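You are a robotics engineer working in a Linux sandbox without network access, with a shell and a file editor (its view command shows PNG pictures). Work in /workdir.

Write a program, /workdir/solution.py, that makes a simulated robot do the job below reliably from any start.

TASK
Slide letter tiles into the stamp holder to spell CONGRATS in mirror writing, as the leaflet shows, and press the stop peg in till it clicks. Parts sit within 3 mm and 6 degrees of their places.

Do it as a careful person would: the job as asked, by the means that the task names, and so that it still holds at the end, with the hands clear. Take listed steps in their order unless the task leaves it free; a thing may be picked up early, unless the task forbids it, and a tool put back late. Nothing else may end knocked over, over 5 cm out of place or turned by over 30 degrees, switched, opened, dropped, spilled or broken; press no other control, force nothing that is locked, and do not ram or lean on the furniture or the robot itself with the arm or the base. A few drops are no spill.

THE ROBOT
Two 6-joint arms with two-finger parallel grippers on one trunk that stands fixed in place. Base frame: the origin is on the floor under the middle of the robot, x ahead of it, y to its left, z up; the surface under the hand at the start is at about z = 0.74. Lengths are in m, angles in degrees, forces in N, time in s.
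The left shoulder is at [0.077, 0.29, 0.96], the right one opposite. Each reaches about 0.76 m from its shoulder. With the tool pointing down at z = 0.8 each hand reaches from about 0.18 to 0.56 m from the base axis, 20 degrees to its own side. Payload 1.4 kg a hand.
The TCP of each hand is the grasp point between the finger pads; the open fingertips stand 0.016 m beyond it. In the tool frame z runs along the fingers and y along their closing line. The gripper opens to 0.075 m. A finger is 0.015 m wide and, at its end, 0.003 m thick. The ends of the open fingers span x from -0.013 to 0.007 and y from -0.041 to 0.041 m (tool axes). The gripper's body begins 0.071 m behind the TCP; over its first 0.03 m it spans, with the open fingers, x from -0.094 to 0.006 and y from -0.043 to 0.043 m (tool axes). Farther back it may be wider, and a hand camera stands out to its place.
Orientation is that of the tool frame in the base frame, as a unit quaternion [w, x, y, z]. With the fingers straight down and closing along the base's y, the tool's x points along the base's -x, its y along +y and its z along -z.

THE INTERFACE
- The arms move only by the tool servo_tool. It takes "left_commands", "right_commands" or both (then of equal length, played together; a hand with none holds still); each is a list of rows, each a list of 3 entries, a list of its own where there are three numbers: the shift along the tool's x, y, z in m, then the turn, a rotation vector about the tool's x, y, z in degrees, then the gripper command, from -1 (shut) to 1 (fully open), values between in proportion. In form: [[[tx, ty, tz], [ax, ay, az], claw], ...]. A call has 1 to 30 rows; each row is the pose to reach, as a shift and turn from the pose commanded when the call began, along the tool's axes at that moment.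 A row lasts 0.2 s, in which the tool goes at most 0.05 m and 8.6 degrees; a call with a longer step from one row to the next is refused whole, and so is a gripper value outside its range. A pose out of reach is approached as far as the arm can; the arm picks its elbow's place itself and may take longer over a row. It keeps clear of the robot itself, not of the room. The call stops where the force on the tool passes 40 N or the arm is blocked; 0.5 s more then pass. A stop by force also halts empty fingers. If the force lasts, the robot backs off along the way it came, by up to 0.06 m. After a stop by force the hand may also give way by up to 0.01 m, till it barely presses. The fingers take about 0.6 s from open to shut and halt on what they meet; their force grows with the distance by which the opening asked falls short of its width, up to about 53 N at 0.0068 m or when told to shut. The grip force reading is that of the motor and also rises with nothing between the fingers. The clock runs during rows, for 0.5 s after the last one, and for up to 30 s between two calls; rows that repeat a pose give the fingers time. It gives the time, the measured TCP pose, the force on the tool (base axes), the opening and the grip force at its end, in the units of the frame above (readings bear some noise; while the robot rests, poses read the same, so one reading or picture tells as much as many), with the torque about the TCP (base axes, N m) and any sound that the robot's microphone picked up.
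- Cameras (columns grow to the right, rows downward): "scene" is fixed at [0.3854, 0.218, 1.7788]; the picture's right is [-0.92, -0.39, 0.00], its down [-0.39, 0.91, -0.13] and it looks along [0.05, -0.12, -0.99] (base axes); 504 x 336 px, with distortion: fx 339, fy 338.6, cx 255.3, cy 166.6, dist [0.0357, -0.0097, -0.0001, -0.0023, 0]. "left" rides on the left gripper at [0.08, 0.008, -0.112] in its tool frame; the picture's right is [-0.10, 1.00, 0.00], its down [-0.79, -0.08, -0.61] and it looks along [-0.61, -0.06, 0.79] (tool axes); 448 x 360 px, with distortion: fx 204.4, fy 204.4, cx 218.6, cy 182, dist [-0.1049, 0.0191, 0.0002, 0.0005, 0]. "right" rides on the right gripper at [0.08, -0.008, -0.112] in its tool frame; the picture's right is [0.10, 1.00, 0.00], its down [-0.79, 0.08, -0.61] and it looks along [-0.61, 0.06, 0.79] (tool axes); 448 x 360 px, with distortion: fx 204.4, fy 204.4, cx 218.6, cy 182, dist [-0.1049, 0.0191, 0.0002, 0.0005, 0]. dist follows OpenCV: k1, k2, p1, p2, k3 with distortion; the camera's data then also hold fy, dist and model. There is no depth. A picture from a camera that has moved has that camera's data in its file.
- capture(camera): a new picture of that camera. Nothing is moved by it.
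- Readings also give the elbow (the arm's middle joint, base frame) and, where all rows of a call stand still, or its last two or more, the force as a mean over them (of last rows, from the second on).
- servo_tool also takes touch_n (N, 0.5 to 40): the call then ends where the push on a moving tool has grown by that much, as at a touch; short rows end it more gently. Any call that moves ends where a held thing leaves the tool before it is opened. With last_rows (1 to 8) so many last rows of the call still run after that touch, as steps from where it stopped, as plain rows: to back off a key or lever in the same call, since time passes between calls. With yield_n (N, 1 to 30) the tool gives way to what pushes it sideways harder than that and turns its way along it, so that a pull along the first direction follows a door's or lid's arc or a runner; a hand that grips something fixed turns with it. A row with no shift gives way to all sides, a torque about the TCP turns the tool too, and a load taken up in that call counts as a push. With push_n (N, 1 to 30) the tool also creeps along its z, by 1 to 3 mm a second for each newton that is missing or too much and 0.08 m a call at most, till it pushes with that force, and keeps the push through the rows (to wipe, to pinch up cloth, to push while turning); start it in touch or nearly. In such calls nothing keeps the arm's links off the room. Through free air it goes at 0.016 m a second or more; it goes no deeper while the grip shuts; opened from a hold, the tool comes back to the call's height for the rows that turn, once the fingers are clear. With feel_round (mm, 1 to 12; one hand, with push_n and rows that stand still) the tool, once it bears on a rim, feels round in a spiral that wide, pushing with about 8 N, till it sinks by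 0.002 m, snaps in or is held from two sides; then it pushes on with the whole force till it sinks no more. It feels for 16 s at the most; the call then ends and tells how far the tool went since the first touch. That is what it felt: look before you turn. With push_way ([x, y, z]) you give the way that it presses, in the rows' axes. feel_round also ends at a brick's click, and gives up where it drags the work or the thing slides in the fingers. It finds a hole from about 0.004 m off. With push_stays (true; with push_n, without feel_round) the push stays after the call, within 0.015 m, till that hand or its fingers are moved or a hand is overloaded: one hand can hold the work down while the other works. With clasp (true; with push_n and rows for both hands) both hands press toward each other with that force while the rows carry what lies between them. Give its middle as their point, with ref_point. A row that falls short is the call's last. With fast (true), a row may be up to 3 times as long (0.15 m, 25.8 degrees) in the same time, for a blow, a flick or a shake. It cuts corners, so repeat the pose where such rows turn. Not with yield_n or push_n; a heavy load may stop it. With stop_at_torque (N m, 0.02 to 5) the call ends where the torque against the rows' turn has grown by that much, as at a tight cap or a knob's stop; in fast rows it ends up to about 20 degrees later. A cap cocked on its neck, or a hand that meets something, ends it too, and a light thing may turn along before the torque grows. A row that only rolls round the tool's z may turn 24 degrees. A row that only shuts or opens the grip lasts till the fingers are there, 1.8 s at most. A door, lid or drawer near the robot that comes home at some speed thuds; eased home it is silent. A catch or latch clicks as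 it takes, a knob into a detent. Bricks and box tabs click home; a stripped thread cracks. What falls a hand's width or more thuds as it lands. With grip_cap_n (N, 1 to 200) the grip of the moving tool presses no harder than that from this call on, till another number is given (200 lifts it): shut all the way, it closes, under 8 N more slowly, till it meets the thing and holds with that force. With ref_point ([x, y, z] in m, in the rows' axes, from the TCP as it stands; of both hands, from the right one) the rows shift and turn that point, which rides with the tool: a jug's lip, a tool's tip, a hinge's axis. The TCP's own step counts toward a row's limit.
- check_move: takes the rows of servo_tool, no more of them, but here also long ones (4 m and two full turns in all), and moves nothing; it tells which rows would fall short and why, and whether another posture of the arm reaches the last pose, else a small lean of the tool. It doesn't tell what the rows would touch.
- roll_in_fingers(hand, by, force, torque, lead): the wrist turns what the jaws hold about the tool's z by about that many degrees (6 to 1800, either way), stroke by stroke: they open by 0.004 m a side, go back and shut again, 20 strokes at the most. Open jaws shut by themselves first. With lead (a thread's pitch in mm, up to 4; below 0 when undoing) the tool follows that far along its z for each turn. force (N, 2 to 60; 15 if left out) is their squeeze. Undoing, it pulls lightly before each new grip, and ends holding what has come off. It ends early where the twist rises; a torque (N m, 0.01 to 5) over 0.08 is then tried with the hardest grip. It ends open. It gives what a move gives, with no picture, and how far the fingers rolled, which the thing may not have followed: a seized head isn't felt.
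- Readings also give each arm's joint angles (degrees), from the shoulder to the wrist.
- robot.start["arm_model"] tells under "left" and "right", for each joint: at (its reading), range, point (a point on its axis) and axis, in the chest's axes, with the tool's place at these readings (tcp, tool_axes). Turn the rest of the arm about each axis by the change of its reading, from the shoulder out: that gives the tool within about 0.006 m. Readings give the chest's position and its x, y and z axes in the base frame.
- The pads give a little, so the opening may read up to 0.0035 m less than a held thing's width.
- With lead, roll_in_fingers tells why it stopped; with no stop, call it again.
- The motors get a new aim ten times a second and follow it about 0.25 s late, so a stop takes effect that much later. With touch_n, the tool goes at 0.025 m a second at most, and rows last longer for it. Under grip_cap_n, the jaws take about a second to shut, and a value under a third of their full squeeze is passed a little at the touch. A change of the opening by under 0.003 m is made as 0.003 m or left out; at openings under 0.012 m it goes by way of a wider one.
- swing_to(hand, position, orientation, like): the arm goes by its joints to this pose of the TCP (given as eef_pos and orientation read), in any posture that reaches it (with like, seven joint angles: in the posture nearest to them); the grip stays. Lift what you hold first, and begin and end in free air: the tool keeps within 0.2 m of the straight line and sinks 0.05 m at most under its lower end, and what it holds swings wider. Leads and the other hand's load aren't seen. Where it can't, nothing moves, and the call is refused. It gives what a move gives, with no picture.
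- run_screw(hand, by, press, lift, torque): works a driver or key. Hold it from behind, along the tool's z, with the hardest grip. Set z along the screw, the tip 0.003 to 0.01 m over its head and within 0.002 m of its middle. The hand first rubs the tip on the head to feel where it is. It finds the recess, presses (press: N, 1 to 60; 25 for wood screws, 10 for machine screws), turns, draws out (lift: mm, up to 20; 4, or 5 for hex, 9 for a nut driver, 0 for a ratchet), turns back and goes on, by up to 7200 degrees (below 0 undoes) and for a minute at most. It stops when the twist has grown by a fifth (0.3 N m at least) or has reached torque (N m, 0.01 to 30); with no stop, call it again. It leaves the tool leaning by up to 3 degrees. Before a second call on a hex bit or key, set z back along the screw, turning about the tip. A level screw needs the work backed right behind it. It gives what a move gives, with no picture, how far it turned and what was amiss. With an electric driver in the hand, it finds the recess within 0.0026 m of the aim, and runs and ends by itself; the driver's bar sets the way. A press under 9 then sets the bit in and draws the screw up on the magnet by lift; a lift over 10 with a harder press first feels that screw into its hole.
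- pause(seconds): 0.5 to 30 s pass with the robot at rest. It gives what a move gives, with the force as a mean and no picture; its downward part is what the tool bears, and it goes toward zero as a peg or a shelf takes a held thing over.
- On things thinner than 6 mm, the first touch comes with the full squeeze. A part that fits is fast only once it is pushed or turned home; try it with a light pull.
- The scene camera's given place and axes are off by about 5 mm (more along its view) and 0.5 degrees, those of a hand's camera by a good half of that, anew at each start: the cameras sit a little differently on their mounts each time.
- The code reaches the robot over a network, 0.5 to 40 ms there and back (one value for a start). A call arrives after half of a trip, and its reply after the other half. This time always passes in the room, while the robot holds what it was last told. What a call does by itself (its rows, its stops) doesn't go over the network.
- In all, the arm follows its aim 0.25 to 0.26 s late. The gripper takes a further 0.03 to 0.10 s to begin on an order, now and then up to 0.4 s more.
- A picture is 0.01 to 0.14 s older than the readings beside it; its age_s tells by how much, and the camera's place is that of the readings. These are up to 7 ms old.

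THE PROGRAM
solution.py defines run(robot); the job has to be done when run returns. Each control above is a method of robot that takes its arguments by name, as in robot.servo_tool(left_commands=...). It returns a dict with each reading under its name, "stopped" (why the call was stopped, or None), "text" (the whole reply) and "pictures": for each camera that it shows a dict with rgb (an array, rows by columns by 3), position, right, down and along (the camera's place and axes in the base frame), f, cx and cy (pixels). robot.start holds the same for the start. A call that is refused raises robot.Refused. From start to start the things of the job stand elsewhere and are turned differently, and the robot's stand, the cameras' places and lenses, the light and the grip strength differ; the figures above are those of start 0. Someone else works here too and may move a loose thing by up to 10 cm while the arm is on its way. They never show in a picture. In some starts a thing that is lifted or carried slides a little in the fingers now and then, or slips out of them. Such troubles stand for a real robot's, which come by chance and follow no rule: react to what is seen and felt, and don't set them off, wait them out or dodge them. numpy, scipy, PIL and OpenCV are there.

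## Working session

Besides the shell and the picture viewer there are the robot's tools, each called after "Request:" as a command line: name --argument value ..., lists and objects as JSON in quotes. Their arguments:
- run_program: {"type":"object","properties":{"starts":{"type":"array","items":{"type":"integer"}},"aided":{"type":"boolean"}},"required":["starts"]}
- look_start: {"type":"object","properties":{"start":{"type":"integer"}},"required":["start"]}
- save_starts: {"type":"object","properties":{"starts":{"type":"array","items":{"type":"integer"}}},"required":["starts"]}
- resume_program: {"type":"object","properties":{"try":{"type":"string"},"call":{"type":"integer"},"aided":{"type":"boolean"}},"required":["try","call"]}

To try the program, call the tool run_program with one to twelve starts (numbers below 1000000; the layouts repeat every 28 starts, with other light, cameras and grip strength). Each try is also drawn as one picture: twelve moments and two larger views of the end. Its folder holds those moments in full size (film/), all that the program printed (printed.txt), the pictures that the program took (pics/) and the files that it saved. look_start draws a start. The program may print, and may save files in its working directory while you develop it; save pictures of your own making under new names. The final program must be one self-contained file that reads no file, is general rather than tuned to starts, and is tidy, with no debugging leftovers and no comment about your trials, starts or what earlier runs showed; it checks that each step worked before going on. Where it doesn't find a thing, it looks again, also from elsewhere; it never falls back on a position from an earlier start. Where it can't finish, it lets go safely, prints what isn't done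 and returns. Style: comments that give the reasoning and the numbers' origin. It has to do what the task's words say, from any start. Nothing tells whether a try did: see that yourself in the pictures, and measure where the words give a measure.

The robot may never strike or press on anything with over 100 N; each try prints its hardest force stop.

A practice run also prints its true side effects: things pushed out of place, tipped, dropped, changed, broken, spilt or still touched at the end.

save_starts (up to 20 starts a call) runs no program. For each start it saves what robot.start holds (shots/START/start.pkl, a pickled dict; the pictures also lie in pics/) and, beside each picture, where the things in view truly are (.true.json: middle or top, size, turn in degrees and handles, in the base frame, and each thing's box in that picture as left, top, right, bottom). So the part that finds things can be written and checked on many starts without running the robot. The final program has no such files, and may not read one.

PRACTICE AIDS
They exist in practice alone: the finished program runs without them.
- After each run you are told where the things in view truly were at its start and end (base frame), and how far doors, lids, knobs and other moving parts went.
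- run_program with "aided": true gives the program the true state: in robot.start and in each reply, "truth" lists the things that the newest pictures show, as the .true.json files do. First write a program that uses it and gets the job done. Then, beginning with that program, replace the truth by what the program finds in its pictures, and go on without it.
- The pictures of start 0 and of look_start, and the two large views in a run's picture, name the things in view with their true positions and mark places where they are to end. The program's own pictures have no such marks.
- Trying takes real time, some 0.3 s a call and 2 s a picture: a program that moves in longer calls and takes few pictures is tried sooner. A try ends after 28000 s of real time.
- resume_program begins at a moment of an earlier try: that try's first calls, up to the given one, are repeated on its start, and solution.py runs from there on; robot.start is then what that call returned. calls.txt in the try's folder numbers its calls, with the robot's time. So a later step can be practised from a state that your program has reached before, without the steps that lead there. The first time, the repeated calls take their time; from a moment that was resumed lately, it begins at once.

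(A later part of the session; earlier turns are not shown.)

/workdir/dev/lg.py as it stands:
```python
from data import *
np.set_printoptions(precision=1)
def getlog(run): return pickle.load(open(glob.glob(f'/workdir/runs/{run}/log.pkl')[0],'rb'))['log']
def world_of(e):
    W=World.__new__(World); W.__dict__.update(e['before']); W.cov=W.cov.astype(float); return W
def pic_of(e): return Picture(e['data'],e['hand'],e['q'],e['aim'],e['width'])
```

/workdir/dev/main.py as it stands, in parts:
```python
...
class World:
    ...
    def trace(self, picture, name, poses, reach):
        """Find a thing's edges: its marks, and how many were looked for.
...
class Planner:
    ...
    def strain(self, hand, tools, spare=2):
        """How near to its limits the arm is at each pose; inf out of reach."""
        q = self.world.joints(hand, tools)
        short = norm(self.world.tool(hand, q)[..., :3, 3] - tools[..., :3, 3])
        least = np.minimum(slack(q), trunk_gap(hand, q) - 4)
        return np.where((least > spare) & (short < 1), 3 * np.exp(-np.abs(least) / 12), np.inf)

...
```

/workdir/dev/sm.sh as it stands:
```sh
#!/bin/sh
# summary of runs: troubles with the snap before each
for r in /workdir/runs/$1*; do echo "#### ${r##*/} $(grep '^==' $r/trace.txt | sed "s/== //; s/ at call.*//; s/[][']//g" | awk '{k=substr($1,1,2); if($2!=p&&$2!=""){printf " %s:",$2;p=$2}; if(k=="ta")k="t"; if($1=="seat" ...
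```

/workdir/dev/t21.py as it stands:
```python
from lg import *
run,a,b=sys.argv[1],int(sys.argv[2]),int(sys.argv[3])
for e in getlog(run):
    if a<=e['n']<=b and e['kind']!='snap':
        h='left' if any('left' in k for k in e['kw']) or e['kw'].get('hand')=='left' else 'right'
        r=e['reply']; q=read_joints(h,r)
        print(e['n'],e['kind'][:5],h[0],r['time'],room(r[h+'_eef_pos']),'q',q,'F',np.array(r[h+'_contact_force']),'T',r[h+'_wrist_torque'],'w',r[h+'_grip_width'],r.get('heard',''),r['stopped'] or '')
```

```bash
cd /workdir; sh dev/sm.sh 022
```

```text
#### 022_start12 su, S:t,s,p,re,p, T:t,s,p, A:t,s,st,t,s,p, R:t,s,p, G:t,s,p, N:t,s,p, O:t,s,p, C:t,s,p, peg:t,s,re,s,re,s,re,s,lo,re,se,re,se,re,se,lo,re,se,re,
  call 98 servo_tool ["left hand out of reach, approached as far as the arm can: row 5 (row 5: the arm would meet the robot's body; short by 0.005 m a
  call 102 servo_tool ["left hand out of reach, approached as far as the arm can: row 3 (row 3: the arm would meet the robot's body; short by 0.006 m 
 96 slide l S w54.2 share 0.91 h 0.89 est [103.8 -0.2 14. 0. 0. 179.7] true [103.8 0. ] z14 yaw-180 tilt0 << the left hand fell short
 567 seat r peg w20.8 share 0.74 h 0.97 est [ 87.7 -0.3 15.1 -3.3 0.9 149.7] true [86.8 1.2] z15 yaw-57 tilt5 << peg did not go into its seat
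 575 seat r peg w20.8 share 0.56 h 0.87 est [ 91.1 -1.3 40.4 0.2 0.1 178.9] true [90.2 -0.9] z40 yaw-28 tilt9 << peg ?
 583 seat r peg w20.8 share 0.55 h 0.83 est [ 92. 1.2 39.8 -2.1 0.1 179.8] true [89.6 1.8] z39 yaw-28 tilt18 << peg ?
 619 alight l peg w53.9 share 0.31 h 0.97 est [ 87.1 0.2 2.8 0. 0. 180. ] true [90.4 1.3] z7 yaw-23 tilt13 << peg ?
 629 search l peg w53.9 share 0.24 h 0.99 est [87.1 0. 6. 0. 0. 0. ] true [90.4 1.3] z7 yaw-23 tilt13 << peg ?
 642 search r peg w37.8 share 0.53 h 0.77 est [87.3 -0.1 5.2 0. 0. 0. ] true [90.4 1.3] z7 yaw-23 tilt13 << peg ?
 662 alight r peg w53.9 share 0.32 h 0.87 est [87.3 -0.1 16. 0. 0. 0. ] true [90.4 1.3] z7 yaw-23 tilt13 << peg ?
 676 search l peg w53.9 share 0.30 h 0.99 est [87.1 0. 6. 0. 0. 0. ] true [90.4 1.3] z7 yaw-23 tilt13 << peg ?
end {'peg block': [2.0, 1.0, 0.0]}
cpu 53 calls 684
#### 022_start18 su, S:se,t,s,p, T:t,s,p, A:t,s,p, R:t,s,st,t,s,p, G:t,dr,se,t,dr,t,dr,re,se,t,dr,t,dr,t,re,se,t,s,p, N:t,s,p, O:t,s,p, C:t,dr,se,t,dr,t,dr,t,dr,t,dr,t,dr,t,dr,t,s,st,t,s,p, peg:t,s,lo,re,se,lo,re,se,lo,re,se,lo,re,se,lo,re,lo,re,se,lo,re,se,lo,re,
 373 alight r G w0.0 share -1.00 h 1.00 est [353.1 -36.5 0. 0. 0. -78.2] true [351.8 -36. ] z0 yaw-79 tilt0 << G ?
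 436 clasp l G w53.7 share 0.00 h -1.00 est [339.7 -15.9 0. 0. 0. -75. ] true [339.4 -15.4] z0 yaw-74 tilt0 << G ?
 868 lock l peg w54.4 share 0.15 h 0.96 est [ 87.2 -0. 10. 0. 0. 180. ] true [88.5 4.2] z8 yaw-79 tilt71 << peg ?
 899 alight l peg w54.4 share 0.46 h 0.95 est [87.1 0. 10.2 0. 0. 0. ] true [88.5 4.2] z8 yaw-79 tilt71 << peg ?
 920 alight r peg w0.0 share 0.35 h 1.00 est [87.3 0.1 12.7 0. 0. 0. ] true [88.5 4.2] z8 yaw-79 tilt71 << peg ?
 937 alight l peg w54.4 share 0.41 h 0.83 est [86.9 0. 12.8 0. 0. -0. ] true [88.5 4.2] z8 yaw-79 tilt71 << peg ?
  call 978 servo_tool ['stops so far: 1', 'stopped in row 3 (left hand): the arm was blocked (hand on something outside); the commanded pose is now th
 966 alight l peg w0.0 share 0.72 h 0.93 est [86.8 0.2 14.3 0. 0. -0. ] true [88.5 4.2] z8 yaw-79 tilt71 << stopped in row 3 (left hand): the arm w
  call 979 pause ['stops so far: 1']
  call 980 servo_tool ['stops so far: 1']
  call 981 swing_to ['stops so far: 1']
 986 alight l peg w53.7 share 0.47 h 0.86 est [86.8 0.2 14.4 0. 0. -0. ] true [88.5 4.2] z8 yaw-77 tilt71 << peg ?
1010 alight r peg w0.0 share 0.45 h 0.87 est [87.1 0.3 6.7 0. 0. -0. ] true [88.5 4.2] z8 yaw-77 tilt71 << peg ?
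1027 alight l peg w53.7 share 0.47 h 0.78 est [87.1 0. -0.5 0. 0. -0. ] true [88.5 4.2] z8 yaw-77 tilt71 << peg ?
end {'E': [-5.0, 4.0, 0.0]}
cpu 98 calls 1035
#### 022_start21 su, S:se,t,s,p, T:t,s,p, A:t,s,p, R:t,dr,se,re,se,re,se,t,dr,se,t,s,st,t,s,p, G:t,re,se,t,s,p, N:t,s,p, O:t,s,p, C:t,dr,se,t,s,p, peg:t,s,lo,
 330 search l R w54.1  << R was not found
 383 search r R w54.1  << R was not found
 513 clasp l G w54.0 share 0.00 h -1.00 est [-84.1 140.6 0. 0. 0. -65.9] true [-154.3 193.3] z0 yaw15 tilt0 << G ?
  call 861 servo_tool ['heard: snap']
end {}
cpu 73 calls 869
#### 022_start22 su,H,re,su,H, S:t,s,st,t,s,p, T:t,s,st,t,s,p, A:t,s,st,t,s,p, R:t,s,st,t,s,p, G:t,s,st,t,s,p, N:t,s,st,t,s,p, O:t,s,p, C:t,s,p, peg:t,s,re,s,re,s,re,su,s,lo,H,re,H,re,su,
 68 clasp l holder w74.9 share 0.33 h 0.33 est [0. 0. 0. 0. 0. 0.] true [0. 0.] z0 yaw0 tilt0 << holder ?
 869 seat l peg w20.6 share 1.00 h 1.00 est [86.4 -0.4 13.9 0.3 -2.6 -0.3] true [85.6 0.9] z12 yaw-78 tilt10 << peg did not go into its seat
  call 908 servo_tool ['heard: snap']
 911 seat l peg w20.6 share 0.00 h 0.97 est [88.4 0.2 7. 0. -2.1 -0. ] true [88.5 1.1] z6 yaw-77 tilt6 << peg ?
  call 919 pause ['heard: pop']
 920 seat l peg w20.6 share 0.86 h 0.19 est [87. 9.1 19.1 2.4 2.9 0.3] true [89.1 -0.1] z15 yaw-81 tilt9 << holder ?
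  call 1054 servo_tool ['heard: snap']
  call 1086 servo_tool ['stops so far: 1', 'stopped in row 3 (left hand): the arm was blocked; the commanded pose is now the measured one']
1074 clasp l holder w74.6 share 0.92 h 0.92 est [ 0. -0. 0. 0. 0. 0.] true [0. 0.] z0 yaw0 tilt0 << stopped in row 3 (left hand): the arm w
1095 clasp l holder w73.9 share 0.23 h 0.23 est [-0. -0. 0. 0. 0. -0.] true [0. 0.] z0 yaw0 tilt0 << holder ?
end {'holder': [25.0, -56.0, 0.0], 'peg block': [-2.0, 2.0, 0.0]}
cpu 99 calls 1162
#### 022_start7 su,H, S:t,s,p, T:t,s,p,re,p, A:t,s,p,re,p, R:t,s,st,t,s,p, G:t,s,p, N:t,re,se,t,s,p, O:t,s,p, C:t,s,p, peg:t,s,re,s,re,s,re,s,lo,re,lo,re,se,re,se,re,se,lo,re,
 248 slide l T w54.0 share 1.00 h 0.87 est [-65.3 -0.1 14. 0. 0. -0. ] true [-64.7 -0.3] z14 yaw-1 tilt0 << T stopped short
 336 slide l A w53.6 share 1.00 h 0.89 est [-42.2 -0.2 14. 0. 0. -1. ] true [-41.3 0.1] z14 yaw-1 tilt0 << A stopped short
 582 clasp l N w54.0 share 1.00 h -1.00 est [ -30.5 -300.5 0. 0. 0. 71.1] true [ -27.2 -300. ] z0 yaw-109 tilt0 << the fingers missed N
 896 seat l peg w20.4 share 0.92 h 0.84 est [90.8 0.2 12.4 0.4 -0.5 0. ] true [89.7 1.8] z12 yaw-124 tilt9 << peg did not go into its seat
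 953 seat l peg w20.4 share 0.92 h 0.87 est [86.9 1.2 12.9 0.2 -0.7 -0.2] true [86.1 1.9] z12 yaw-124 tilt9 << peg did not go into its seat
1031 seat l peg w20.4 share 1.00 h 0.81 est [87.4 0.6 12.4 -0. -0.7 0.3] true [86.1 1.9] z11 yaw-123 tilt9 << peg did not go into its seat
  call 1091 servo_tool ['stops so far: 1', 'stopped in row 4 (left hand): the arm was blocked (hand on something outside); the commanded pose is now t
1087 alight l peg w0.0 share 0.94 h 0.90 est [87.4 0.4 11.9 0. 0. -0. ] true [88.8 1.3] z11 yaw-123 tilt5 << stopped in row 4 (left hand): the arm w
  call 1092 pause ['stops so far: 1']
  call 1093 servo_tool ['stops so far: 1']
  call 1094 swing_to ['stops so far: 1']
1099 alight l peg w54.0 share 0.48 h 0.72 est [87.4 0.4 11.9 0. 0. -0. ] true [93.6 3.1] z5 yaw-120 tilt30 << peg ?
1152 search l peg w54.0  << peg was not found
1206 search l peg w54.0  << peg was not found
1253 alight l peg w54.0 share 0.50 h 0.91 est [87.1 0.2 12.2 0. 0. 0. ] true [93.6 3.1] z5 yaw-120 tilt30 << peg ?
end {'holder': [-63.0, 30.0, 0.0]}
cpu 78 calls 1261
#### 022_start8 su, S:t,s,p, T:t,s,p, A:t,s,p, R:t,s,p, G:se,t,dr,t,s,p, N:t,s,p, O:t,s,p, C:t,s,p, peg:t,s,lo,re,lo,re,se,lo,re,lo,re,se,re,se,lo,re,lo,re,se,lo,re,
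  call 595 servo_tool ['stops so far: 1', 'stopped in row 4 (right hand): the arm was blocked (hand on something outside); the commanded pose is now t
 584 alight r peg w0.0 share 1.00 h 0.91 est [ 87.1 0.2 10.5 0. 0. 180. ] true [86.7 0.1] z10 yaw-48 tilt0 << stopped in row 4 (right hand): the arm 
  call 596 pause ['stops so far: 1']
  call 597 pause ['stops so far: 1']
  call 598 servo_tool ['stops so far: 1']
 604 alight r peg w54.3 share 0.58 h 0.77 est [ 87. 0.1 10.9 0. 0. 180. ] true [85.6 -2.5] z8 yaw-48 tilt10 << peg ?
 629 alight l peg w0.0 share 1.00 h 0.87 est [87. -0.5 12.2 0. 0. -0. ] true [85.6 -2.5] z8 yaw-48 tilt10 << stopped in row 4 (left hand): the arm w
 656 alight r peg w54.3 share 0.56 h 0.93 est [87. -0.5 12.3 0. 0. -0. ] true [89.1 -3.3] z8 yaw-47 tilt16 << peg ?
 669 search l peg w0.0 share 0.56 h 0.93 est [87.1 -0. 5.6 0. 0. -0. ] true [89.1 -3.3] z8 yaw-47 tilt16 << peg ?
 689 alight r peg w0.0 share 1.00 h 0.80 est [87.4 -0.6 13.3 0. 0. -0. ] true [89.1 -3.3] z8 yaw-47 tilt16 << stopped in row 4 (right hand): the arm 
 710 alight r peg w54.3 share 0.27 h 0.91 est [87.4 -0.6 13.3 0. 0. -0. ] true [86. 2.] z7 yaw-50 tilt9 << peg ?
 729 alight r peg w54.3 share 0.52 h 0.92 est [87.2 0.6 6.1 0. 0. 0. ] true [86. 2.] z7 yaw-50 tilt9 << peg ?
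end {}
cpu 65 calls 737
```

```bash
cd /workdir/dev; cat > pg.sh <<'EOF'
#!/bin/sh
# peg lines of a run, short
sed -n "/== seat \['peg/,\$p" /workdir/runs/$1/trace.txt | grep -v "stops so far: .'\]$" | head -${2:-20} | sed 's/ strain.*//; s/share //; s/  */ /g; s/ peg / /' | cut -c1-130
EOF
for s in 8 18; do sh pg.sh 022_start$s 12; done; python t21.py 022_start8 585 595 | cut -c1-140;  python t21.py 022_start18 850 864 | cut -c1-140; python show.py 022_start8 584 604 022_start18 868 899
```

```text
== seat ['peg'] at call 543
 546 seat l w21.1 1.00 h 0.88 est [ 91.7 1.8 40. -0.1 -0.5 -179.9] true [90.5 1.5] z40 yaw-48 tilt1 F [ 0.1 -0.8 2. ]
 549 seat l w21.1 1.00 h 0.97 est [ 92.2 2.2 17.9 0. -0.4 179.5] true [91.4 1.9] z18 yaw-49 tilt1 F [ 0.2 -0.4 1.5]
 556 seat l w21.1 0.92 h 0.97 est [ 87. 0.7 17. -0.5 0.9 -179.2] true [86.7 0.1] z17 yaw-47 tilt0 F [ 3. -1.7 -1. ]
 559 seat l w21.1 0.96 h 1.00 est [ 87.1 0.2 13. 0.8 -0.5 179.8] true [86.7 0.1] z13 yaw-48 tilt0 F [-3.9 2.7 3.1]
 566 seat l w21.1 0.96 h 0.91 est [ 87. 0.4 10.6 0. -0.5 180. ] true [86.7 0.1] z10 yaw-48 tilt0 F [ 1. -0.5 0.6]
 570 let_go l w38.0 1.00 h 0.89 est [ 87.1 0.1 10.7 0. 0. 180. ] true [86.7 0.1] z10 yaw-48 tilt0 F [-0.7 1.4 -2.2]
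== lock ['peg'] at call 570
 577 alight r w54.1 0.97 h 0.86 est [ 87.1 0.1 10.5 0. 0. 180. ] true [86.7 0.1] z10 yaw-48 tilt0 F [-2.8 -2.2 -0.4]
 581 alight r w0.0 1.00 h 0.81 est [ 87.1 0.2 10.5 0. 0. 180. ] true [86.7 0.1] z10 yaw-48 tilt0 F [-1.4 -2.4 0.9]
 584 alight r w0.0 1.00 h 0.91 est [ 87.1 0.2 10.5 0. 0. 180. ] true [86.7 0.1] z10 yaw-48 tilt0 F [-3.2 -3.1 1.4]
 call 595 servo_tool ['stops so far: 1', 'stopped in row 4 (right hand): the arm was blocked (hand on something outside); the comm
== seat ['peg'] at call 807
 810 seat r w20.4 0.85 h 0.86 est [ 91.2 1.4 41. 0.2 0.3 179.1] true [90.9 2.1] z41 yaw-99 tilt1 F [ 0. -1.4 1.8]
 813 seat r w20.4 0.90 h 0.87 est [ 92.5 1.7 16.5 0.3 0.4 179.7] true [91.8 2.6] z16 yaw-99 tilt0 F [-1. -0.9 0.9]
 819 seat r w20.4 0.95 h 0.91 est [ 87.2 0.3 19.1 0.5 -0.3 -179.6] true [86.9 0.9] z18 yaw-98 tilt1 F [-1.8 -1.9 1.1]
 822 seat r w20.4 0.95 h 0.97 est [ 87.6 0. 12.8 -0.1 -0.3 -179.9] true [87.5 0.1] z13 yaw-98 tilt1 F [1.9 1.5 5.9]
 829 seat r w20.4 0.90 h 1.00 est [ 87.9 -0.1 11. 0.1 -0.3 -179.6] true [87.5 0.1] z10 yaw-98 tilt1 F [-0.1 0. 1.6]
 833 let_go r w38.4 1.00 h 0.85 est [ 87.1 0. 9.5 0. 0. 180. ] true [87.5 0.1] z10 yaw-98 tilt1 F [ 0.2 0. -1.7]
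== lock ['peg'] at call 833
 840 alight l w54.1 0.95 h 1.00 est [ 87.2 -0.1 10. 0. 0. 180. ] true [87.5 0.1] z10 yaw-98 tilt1 F [-0.4 1.6 -0.4]
 844 alight l w0.0 1.00 h 0.94 est [ 87.3 -0.1 10.1 0. 0. 180. ] true [87.5 0.1] z10 yaw-98 tilt1 F [-2. 3.2 0.9]
 849 alight l w0.0 1.00 h 0.98 est [ 87.2 -0. 10. 0. 0. 180. ] true [87.5 0.1] z10 yaw-98 tilt1 F [-1.9 2.9 0.7]
 868 lock l w54.4 0.15 h 0.96 est [ 87.2 -0. 10. 0. 0. 180. ] true [88.5 4.2] z8 yaw-79 tilt71 F [-0.8 0.2 -2.1]
585 servo r 1021.2 [350.8  61.2  57.6] q [ 41.9  47.1  83.5  41.7 -11.5  75.1] F [-0.6 -0.9  3.5] T [0.0, 0.02, 0.04] w 0.0  
586 servo r 1022.5 [350.6  60.8  56. ] q [ 42.   47.3  83.5  41.7 -11.2  75. ] F [-0.2  0.3  7.5] T [0.0, 0.03, 0.01] w 0.0  
587 servo r 1023.9 [352.7  61.4  54.8] q [ 41.9  47.3  83.7  40.8 -11.1  75. ] F [0.7 1.5 9.4] T [0.01, 0.01, -0.01] w 0.0  
588 servo r 1025.2 [353.6  61.9  53.6] q [ 41.9  47.5  83.7  40.5 -10.8  74.9] F [ 0.2 -1.  12.6] T [-0.04, -0.02, -0.01] w 0.0  
589 servo r 1026.5 [354.   61.6  52.8] q [ 41.9  47.5  83.8  40.4 -10.8  74.9] F [-1.4  0.3 14.6] T [-0.01, -0.02, 0.02] w 0.0  
590 servo r 1027.8 [353.8  61.7  52.2] q [ 41.9  47.6  83.9  40.1 -10.8  74.9] F [ 0.2  2.3 20.2] T [-0.03, -0.06, -0.06] w 0.0  
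591 servo r 1029.2 [352.8  60.2  50.1] q [ 41.9  47.7  84.2  40.  -10.7  74.9] F [ 0.1  1.9 20.9] T [-0.02, -0.04, -0.06] w 0.0  
592 servo r 1030.5 [352.6  60.3  49.1] q [ 41.9  47.7  84.3  39.9 -10.7  74.9] F [ 0.2  2.3 24.4] T [-0.06, -0.06, -0.06] w 0.0  
593 servo r 1031.8 [351.5  59.6  46.4] q [ 41.9  48.1  84.3  39.9 -10.7  74.9] F [-0.9  1.5 25.3] T [-0.05, -0.08, -0.05] w 0.0  
594 servo r 1033.1 [351.   58.9  43.6] q [ 42.   48.5  84.3  39.8 -10.6  74.8] F [-1.7  1.  27.9] T [0.05, -0.03, -0.05] w 0.0  
595 servo r 1034.8 [355.6  65.7  54.6] q [ 42.   47.4  83.9  39.2 -11.3  75. ] F [-0.9 -1.4  5.2] T [-0.03, -0.05, -0.02] w 0.0  stopped in 
850 servo l 1465.7 [369.9   0.2  54.6] q [-46.5  38.4  96.2  35.    8.   71.1] F [ 0.3 -0.7  4. ] T [0.01, 0.05, -0.06] w 0.0  
851 servo l 1467.0 [369.5  -0.1  53.7] q [-46.5  38.4  96.4  34.7   8.   71.2] F [ 0.5 -0.2  8.9] T [0.04, -0.03, -0.02] w 0.0  
852 servo l 1468.3 [369.1  -0.4  53.3] q [-46.6  38.5  96.4  34.7   8.   71.2] F [-0.3  0.7 11. ] T [0.04, -0.04, -0.02] w 0.0  
853 servo l 1469.7 [372.1  -3.1  51.1] q [-46.6  38.8  96.6  33.2   8.   71.2] F [ 0.3 -0.5 14.3] T [0.15, -0.29, -0.03] w 0.0  
854 servo l 1471.0 [375.4  -9.2  38.5] q [-46.6  40.5  97.1  29.6   8.6  71.4] F [ 2.9 -3.   8.9] T [0.12, 0.0, 0.01] w 0.0  
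855 servo l 1472.3 [375.2 -10.   37.9] q [-46.6  40.6  97.2  29.3   8.6  71.4] F [ 3.7 -2.9 12.3] T [0.1, -0.02, -0.01] w 0.0  
856 servo l 1473.7 [375.4 -10.1  36. ] q [-46.6  40.8  97.4  28.9   8.6  71.4] F [ 3.9 -2.3 12.6] T [0.16, -0.06, -0.02] w 0.0  
857 servo l 1475.0 [375.7 -10.5  32.2] q [-46.6  41.3  97.4  28.2   8.7  71.4] F [ 3.1 -2.1 15.1] T [0.17, -0.01, -0.04] w 0.0  
858 servo l 1476.4 [374.8 -10.   28.7] q [-46.6  41.6  97.7  27.7   8.8  71.5] F [ 3.2 -3.6 16.8] T [0.16, -0.04, -0.04] w 0.0  
859 servo l 1477.7 [374.3  -9.9  28.4] q [-46.7  41.7  97.8  27.7   8.7  71.4] F [ 4.2 -2.5 20. ] T [0.18, -0.04, -0.03] w 0.0  
860 servo l 1479.0 [374.   -9.5  28. ] q [-46.7  41.7  97.8  27.7   8.7  71.5] F [ 4.3 -2.  23.3] T [0.26, -0.1, -0.04] w 0.0  
861 servo l 1480.4 [373.1  -7.7  24.2] q [-46.6  42.2  97.9  27.7   8.7  71.5] F [ 4.  -3.7 26.2] T [0.23, -0.13, -0.08] w 0.0  
862 servo l 1481.7 [372.6  -7.4  23.7] q [-46.6  42.2  97.9  27.7   8.7  71.5] F [ 3.6 -2.4 29.3] T [0.23, -0.13, -0.07] w 0.0  
863 servo l 1483.0 [372.4  -7.1  23.3] q [-46.6  42.2  98.   27.7   8.6  71.5] F [ 3.4 -2.2 30.9] T [0.27, -0.17, -0.05] w 0.0  
864 servo l 1484.8 [379.4 -16.3  32.4] q [-46.6  41.5  97.4  26.5   9.   71.2] F [-2.   1.6  3.6] T [-0.04, -0.05, -0.05] w 0.0  
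```

View /workdir/dev/m.png

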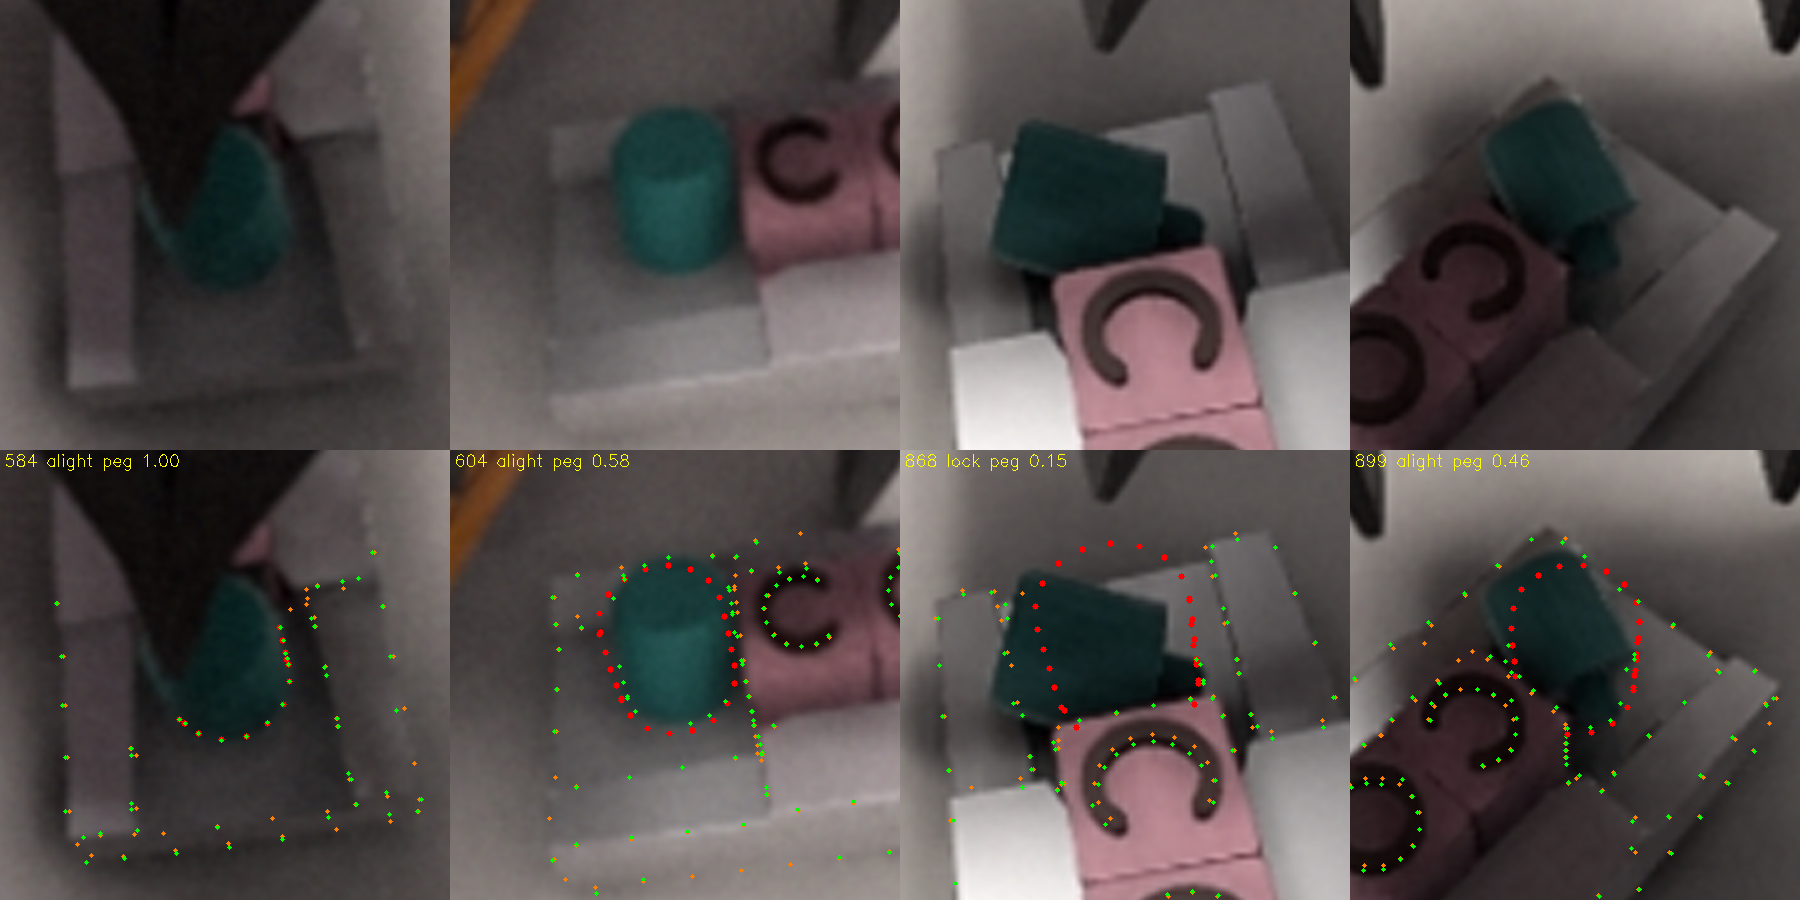

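```bash
cd /workdir/dev; for s in 12 22 7; do sh pg.sh 022_start$s 11 | sed 's/ yaw-*[0-9]*//; s/w2[0-9.]* //; s/ seat//'; done; sh pg.sh 022_start21 14 | tail -9 | sed 's/ yaw-*[0-9]*//; s/w2[0-9.]* //; s/ seat//'
```

```text
== ['peg'] at call 509
 512 r 0.88 h 0.97 est [ 90.2 4.4 38.2 -0.3 -0.8 149.9] true [90.3 4.9] z39 tilt1 F [ 0.6 -0.1 1.5]
 515 r 0.81 h 1.00 est [ 92.7 1.2 17.6 -3.3 0.5 150. ] true [92.3 2.4] z18 tilt2 F [-0.6 0.3 1.7]
 518 r 0.90 h 1.00 est [ 88.2 -0.4 18. -1.8 0.1 151.4] true [87.7 0.6] z18 tilt4 F [ 3.7 1.9 -1.6]
 522 r 0.83 h 1.00 est [ 86.9 0.4 17.7 -1.9 -0.2 150.6] true [86.8 1.2] z18 tilt4 F [ 1.2 2.4 -1.5]
 525 r 0.83 h 1.00 est [ 88.4 0.3 14.2 -2.3 0.8 150.3] true [88.2 1.5] z14 tilt5 F [ 4.2 2.3 -0.1]
 532 r 0.70 h 0.97 est [ 89.9 0.2 14.1 -4.6 1.1 150.2] true [89. 1.] z14 tilt5 F [ 1. 0.2 -0.8]
 535 r 0.70 h 0.94 est [ 91.7 1.1 17.4 0.2 0. 149.8] true [91.8 1.6] z16 tilt8 F [ 4.4 2.5 -2. ]
 538 r 0.60 h 0.97 est [ 87.4 -0.2 18.1 -0.3 0.6 146.2] true [87.7 0.6] z17 tilt8 F [ 2.9 1.7 -2.2]
 541 r 0.60 h 0.97 est [ 86. 1.5 14.5 1.5 -0.3 149.6] true [86. 1.7] z13 tilt8 F [-2.9 -3.7 2.9]
 544 r 0.79 h 0.94 est [ 88.9 1.9 17.6 2. -0.4 149.8] true [89.6 1.8] z16 tilt8 F [ 2.8 3. -1.8]
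== ['peg'] at call 805
 809 l 0.91 h 0.92 est [87.4 -4.8 42.7 -0.4 -0.5 -1.1] true [87.9 -5.4] z41 tilt1 F [ 1. -0.5 1.8]
 812 l 0.95 h 0.91 est [89.7 -3. 19.9 -0.2 -0.7 -0.3] true [90. -3.2] z19 tilt1 F [ 0.1 -0.6 1.3]
 820 l 0.81 h 0.88 est [88.3 0.4 15.7 0.3 -1.5 -0.2] true [87.7 0.2] z15 tilt2 F [-1.2 0.8 1.4]
 826 l 0.84 h 0.97 est [88.3 0.2 18.2 0. -1. -3.9] true [87.7 0.2] z18 tilt3 F [ 3.5 -1.4 -0.8]
 829 l 0.74 h 1.00 est [87.6 -0. 18.2 0. -1.3 -4.6] true [87. -0.5] z18 tilt4 F [ 3.7 -1.7 -1.3]
 832 l 0.73 h 0.97 est [86.1 -0.4 13.7 0. -1.6 -0.4] true [85.6 -0.5] z13 tilt5 F [-6.6 1.7 2.2]
 839 l 0.73 h 0.94 est [86.5 -0.3 13.6 0.1 -3.5 -0.3] true [85.6 -0.5] z13 tilt5 F [-3.2 0.6 0.6]
 842 l 1.00 h 0.97 est [87.6 -1. 18.2 0.3 -1.8 -0.6] true [87.1 -1.9] z16 tilt9 F [-7. 1.6 0.1]
 847 l 1.00 h 1.00 est [86.6 0.1 17.9 0.3 0.6 -3.8] true [87. -0.5] z16 tilt11 F [-4.8 1.3 0.8]
 851 l 0.94 h 0.94 est [89.1 0.1 12.9 -0.1 0.6 0.1] true [89.1 1.8] z11 tilt10 F [0.8 0.2 2.7]
== ['peg'] at call 790
 794 l 0.95 h 0.89 est [91. -3.3 41.3 0.2 -1. -0.3] true [90.1 -2.7] z42 tilt1 F [-0.1 0.3 1.2]
 797 l 0.95 h 0.82 est [94.5 -2.3 20.2 0.3 -1. -0.3] true [94. -1.4] z20 tilt1 F [-9.4 2.1 0.7]
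 804 l 0.93 h 0.86 est [87.7 0.7 17.3 -0.1 -0.5 0.4] true [87.4 1.6] z17 tilt3 F [ 0.9 -0.4 0.5]
 807 l 0.93 h 0.85 est [92.8 1.9 13.5 0.1 -2.5 0.3] true [92.2 3.4] z14 tilt2 F [-8.6 4.4 1. ]
 810 l 0.75 h 0.65 est [95.2 1.2 14. 0.1 -1.7 -0.1] true [86.1 1.9] z13 tilt4 F [-4.9 2.1 0.6]
 820 l 0.75 h 0.63 est [97. 1. 14.1 0.7 -2.5 -1.6] true [84.7 2.2] z13 tilt4 F [ 5.6 -1.1 2. ]
 830 l 0.95 h 0.80 est [94.2 3.4 25.6 0.8 -1.2 1.6] true [84.5 4.4] z24 tilt7 F [-4.3 0.5 5.3]
 841 l 0.95 h 0.72 est [96.4 2. 25.4 -0.5 -1.4 1.2] true [86.4 3.3] z24 tilt7 F [-5.8 2.1 4.6]
 852 l 0.94 h 0.86 est [86.3 2.3 12.4 -0.1 -0.6 -0.1] true [85. 3.6] z12 tilt7 F [ 8.5 -2.5 -0.2]
 856 l 0.80 h 0.71 est [95.3 1.9 13.6 -0.2 -2. 0.5] true [84.7 2.2] z12 tilt7 F [-18.2 6.8 -2.4]
 836 r 1.00 h 1.00 est [ 86.5 0.1 9.4 -0.7 0.1 -179.8] true [86.3 0.9] z9 tilt2 F [-0.2 -2. 0.7]
 840 let_go r w37.5 1.00 h 1.00 est [ 87.1 0.1 9.9 0. 0. 180. ] true [86.3 0.9] z9 tilt2 F [-0.1 -0.5 -2.2]
== lock ['peg'] at call 840
 847 alight l w53.9 0.92 h 0.90 est [ 86.9 0.1 9.4 0. 0. 180. ] true [86.3 0.9] z9 tilt2 F [0. 0.6 0. ]
 852 alight l w0.0 0.94 h 0.91 est [ 86.8 0.1 9. 0. 0. 180. ] true [86.3 0.9] z9 tilt2 F [ 1.4 -0.4 0.6]
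 855 alight l w0.0 0.94 h 0.96 est [ 86.8 0. 8.8 0. 0. 180. ] true [86.3 0.9] z9 tilt2 F [ 0.6 -0.8 1.1]
 call 861 servo_tool ['heard: snap']
 866 lock l w54.0 0.90 h 0.95 est [ 86.8 -0. 5.4 0. 0. 180. ] true [86.3 0.9] z6 tilt0 F [-0.5 -0.2 -2.2]
end {}
```

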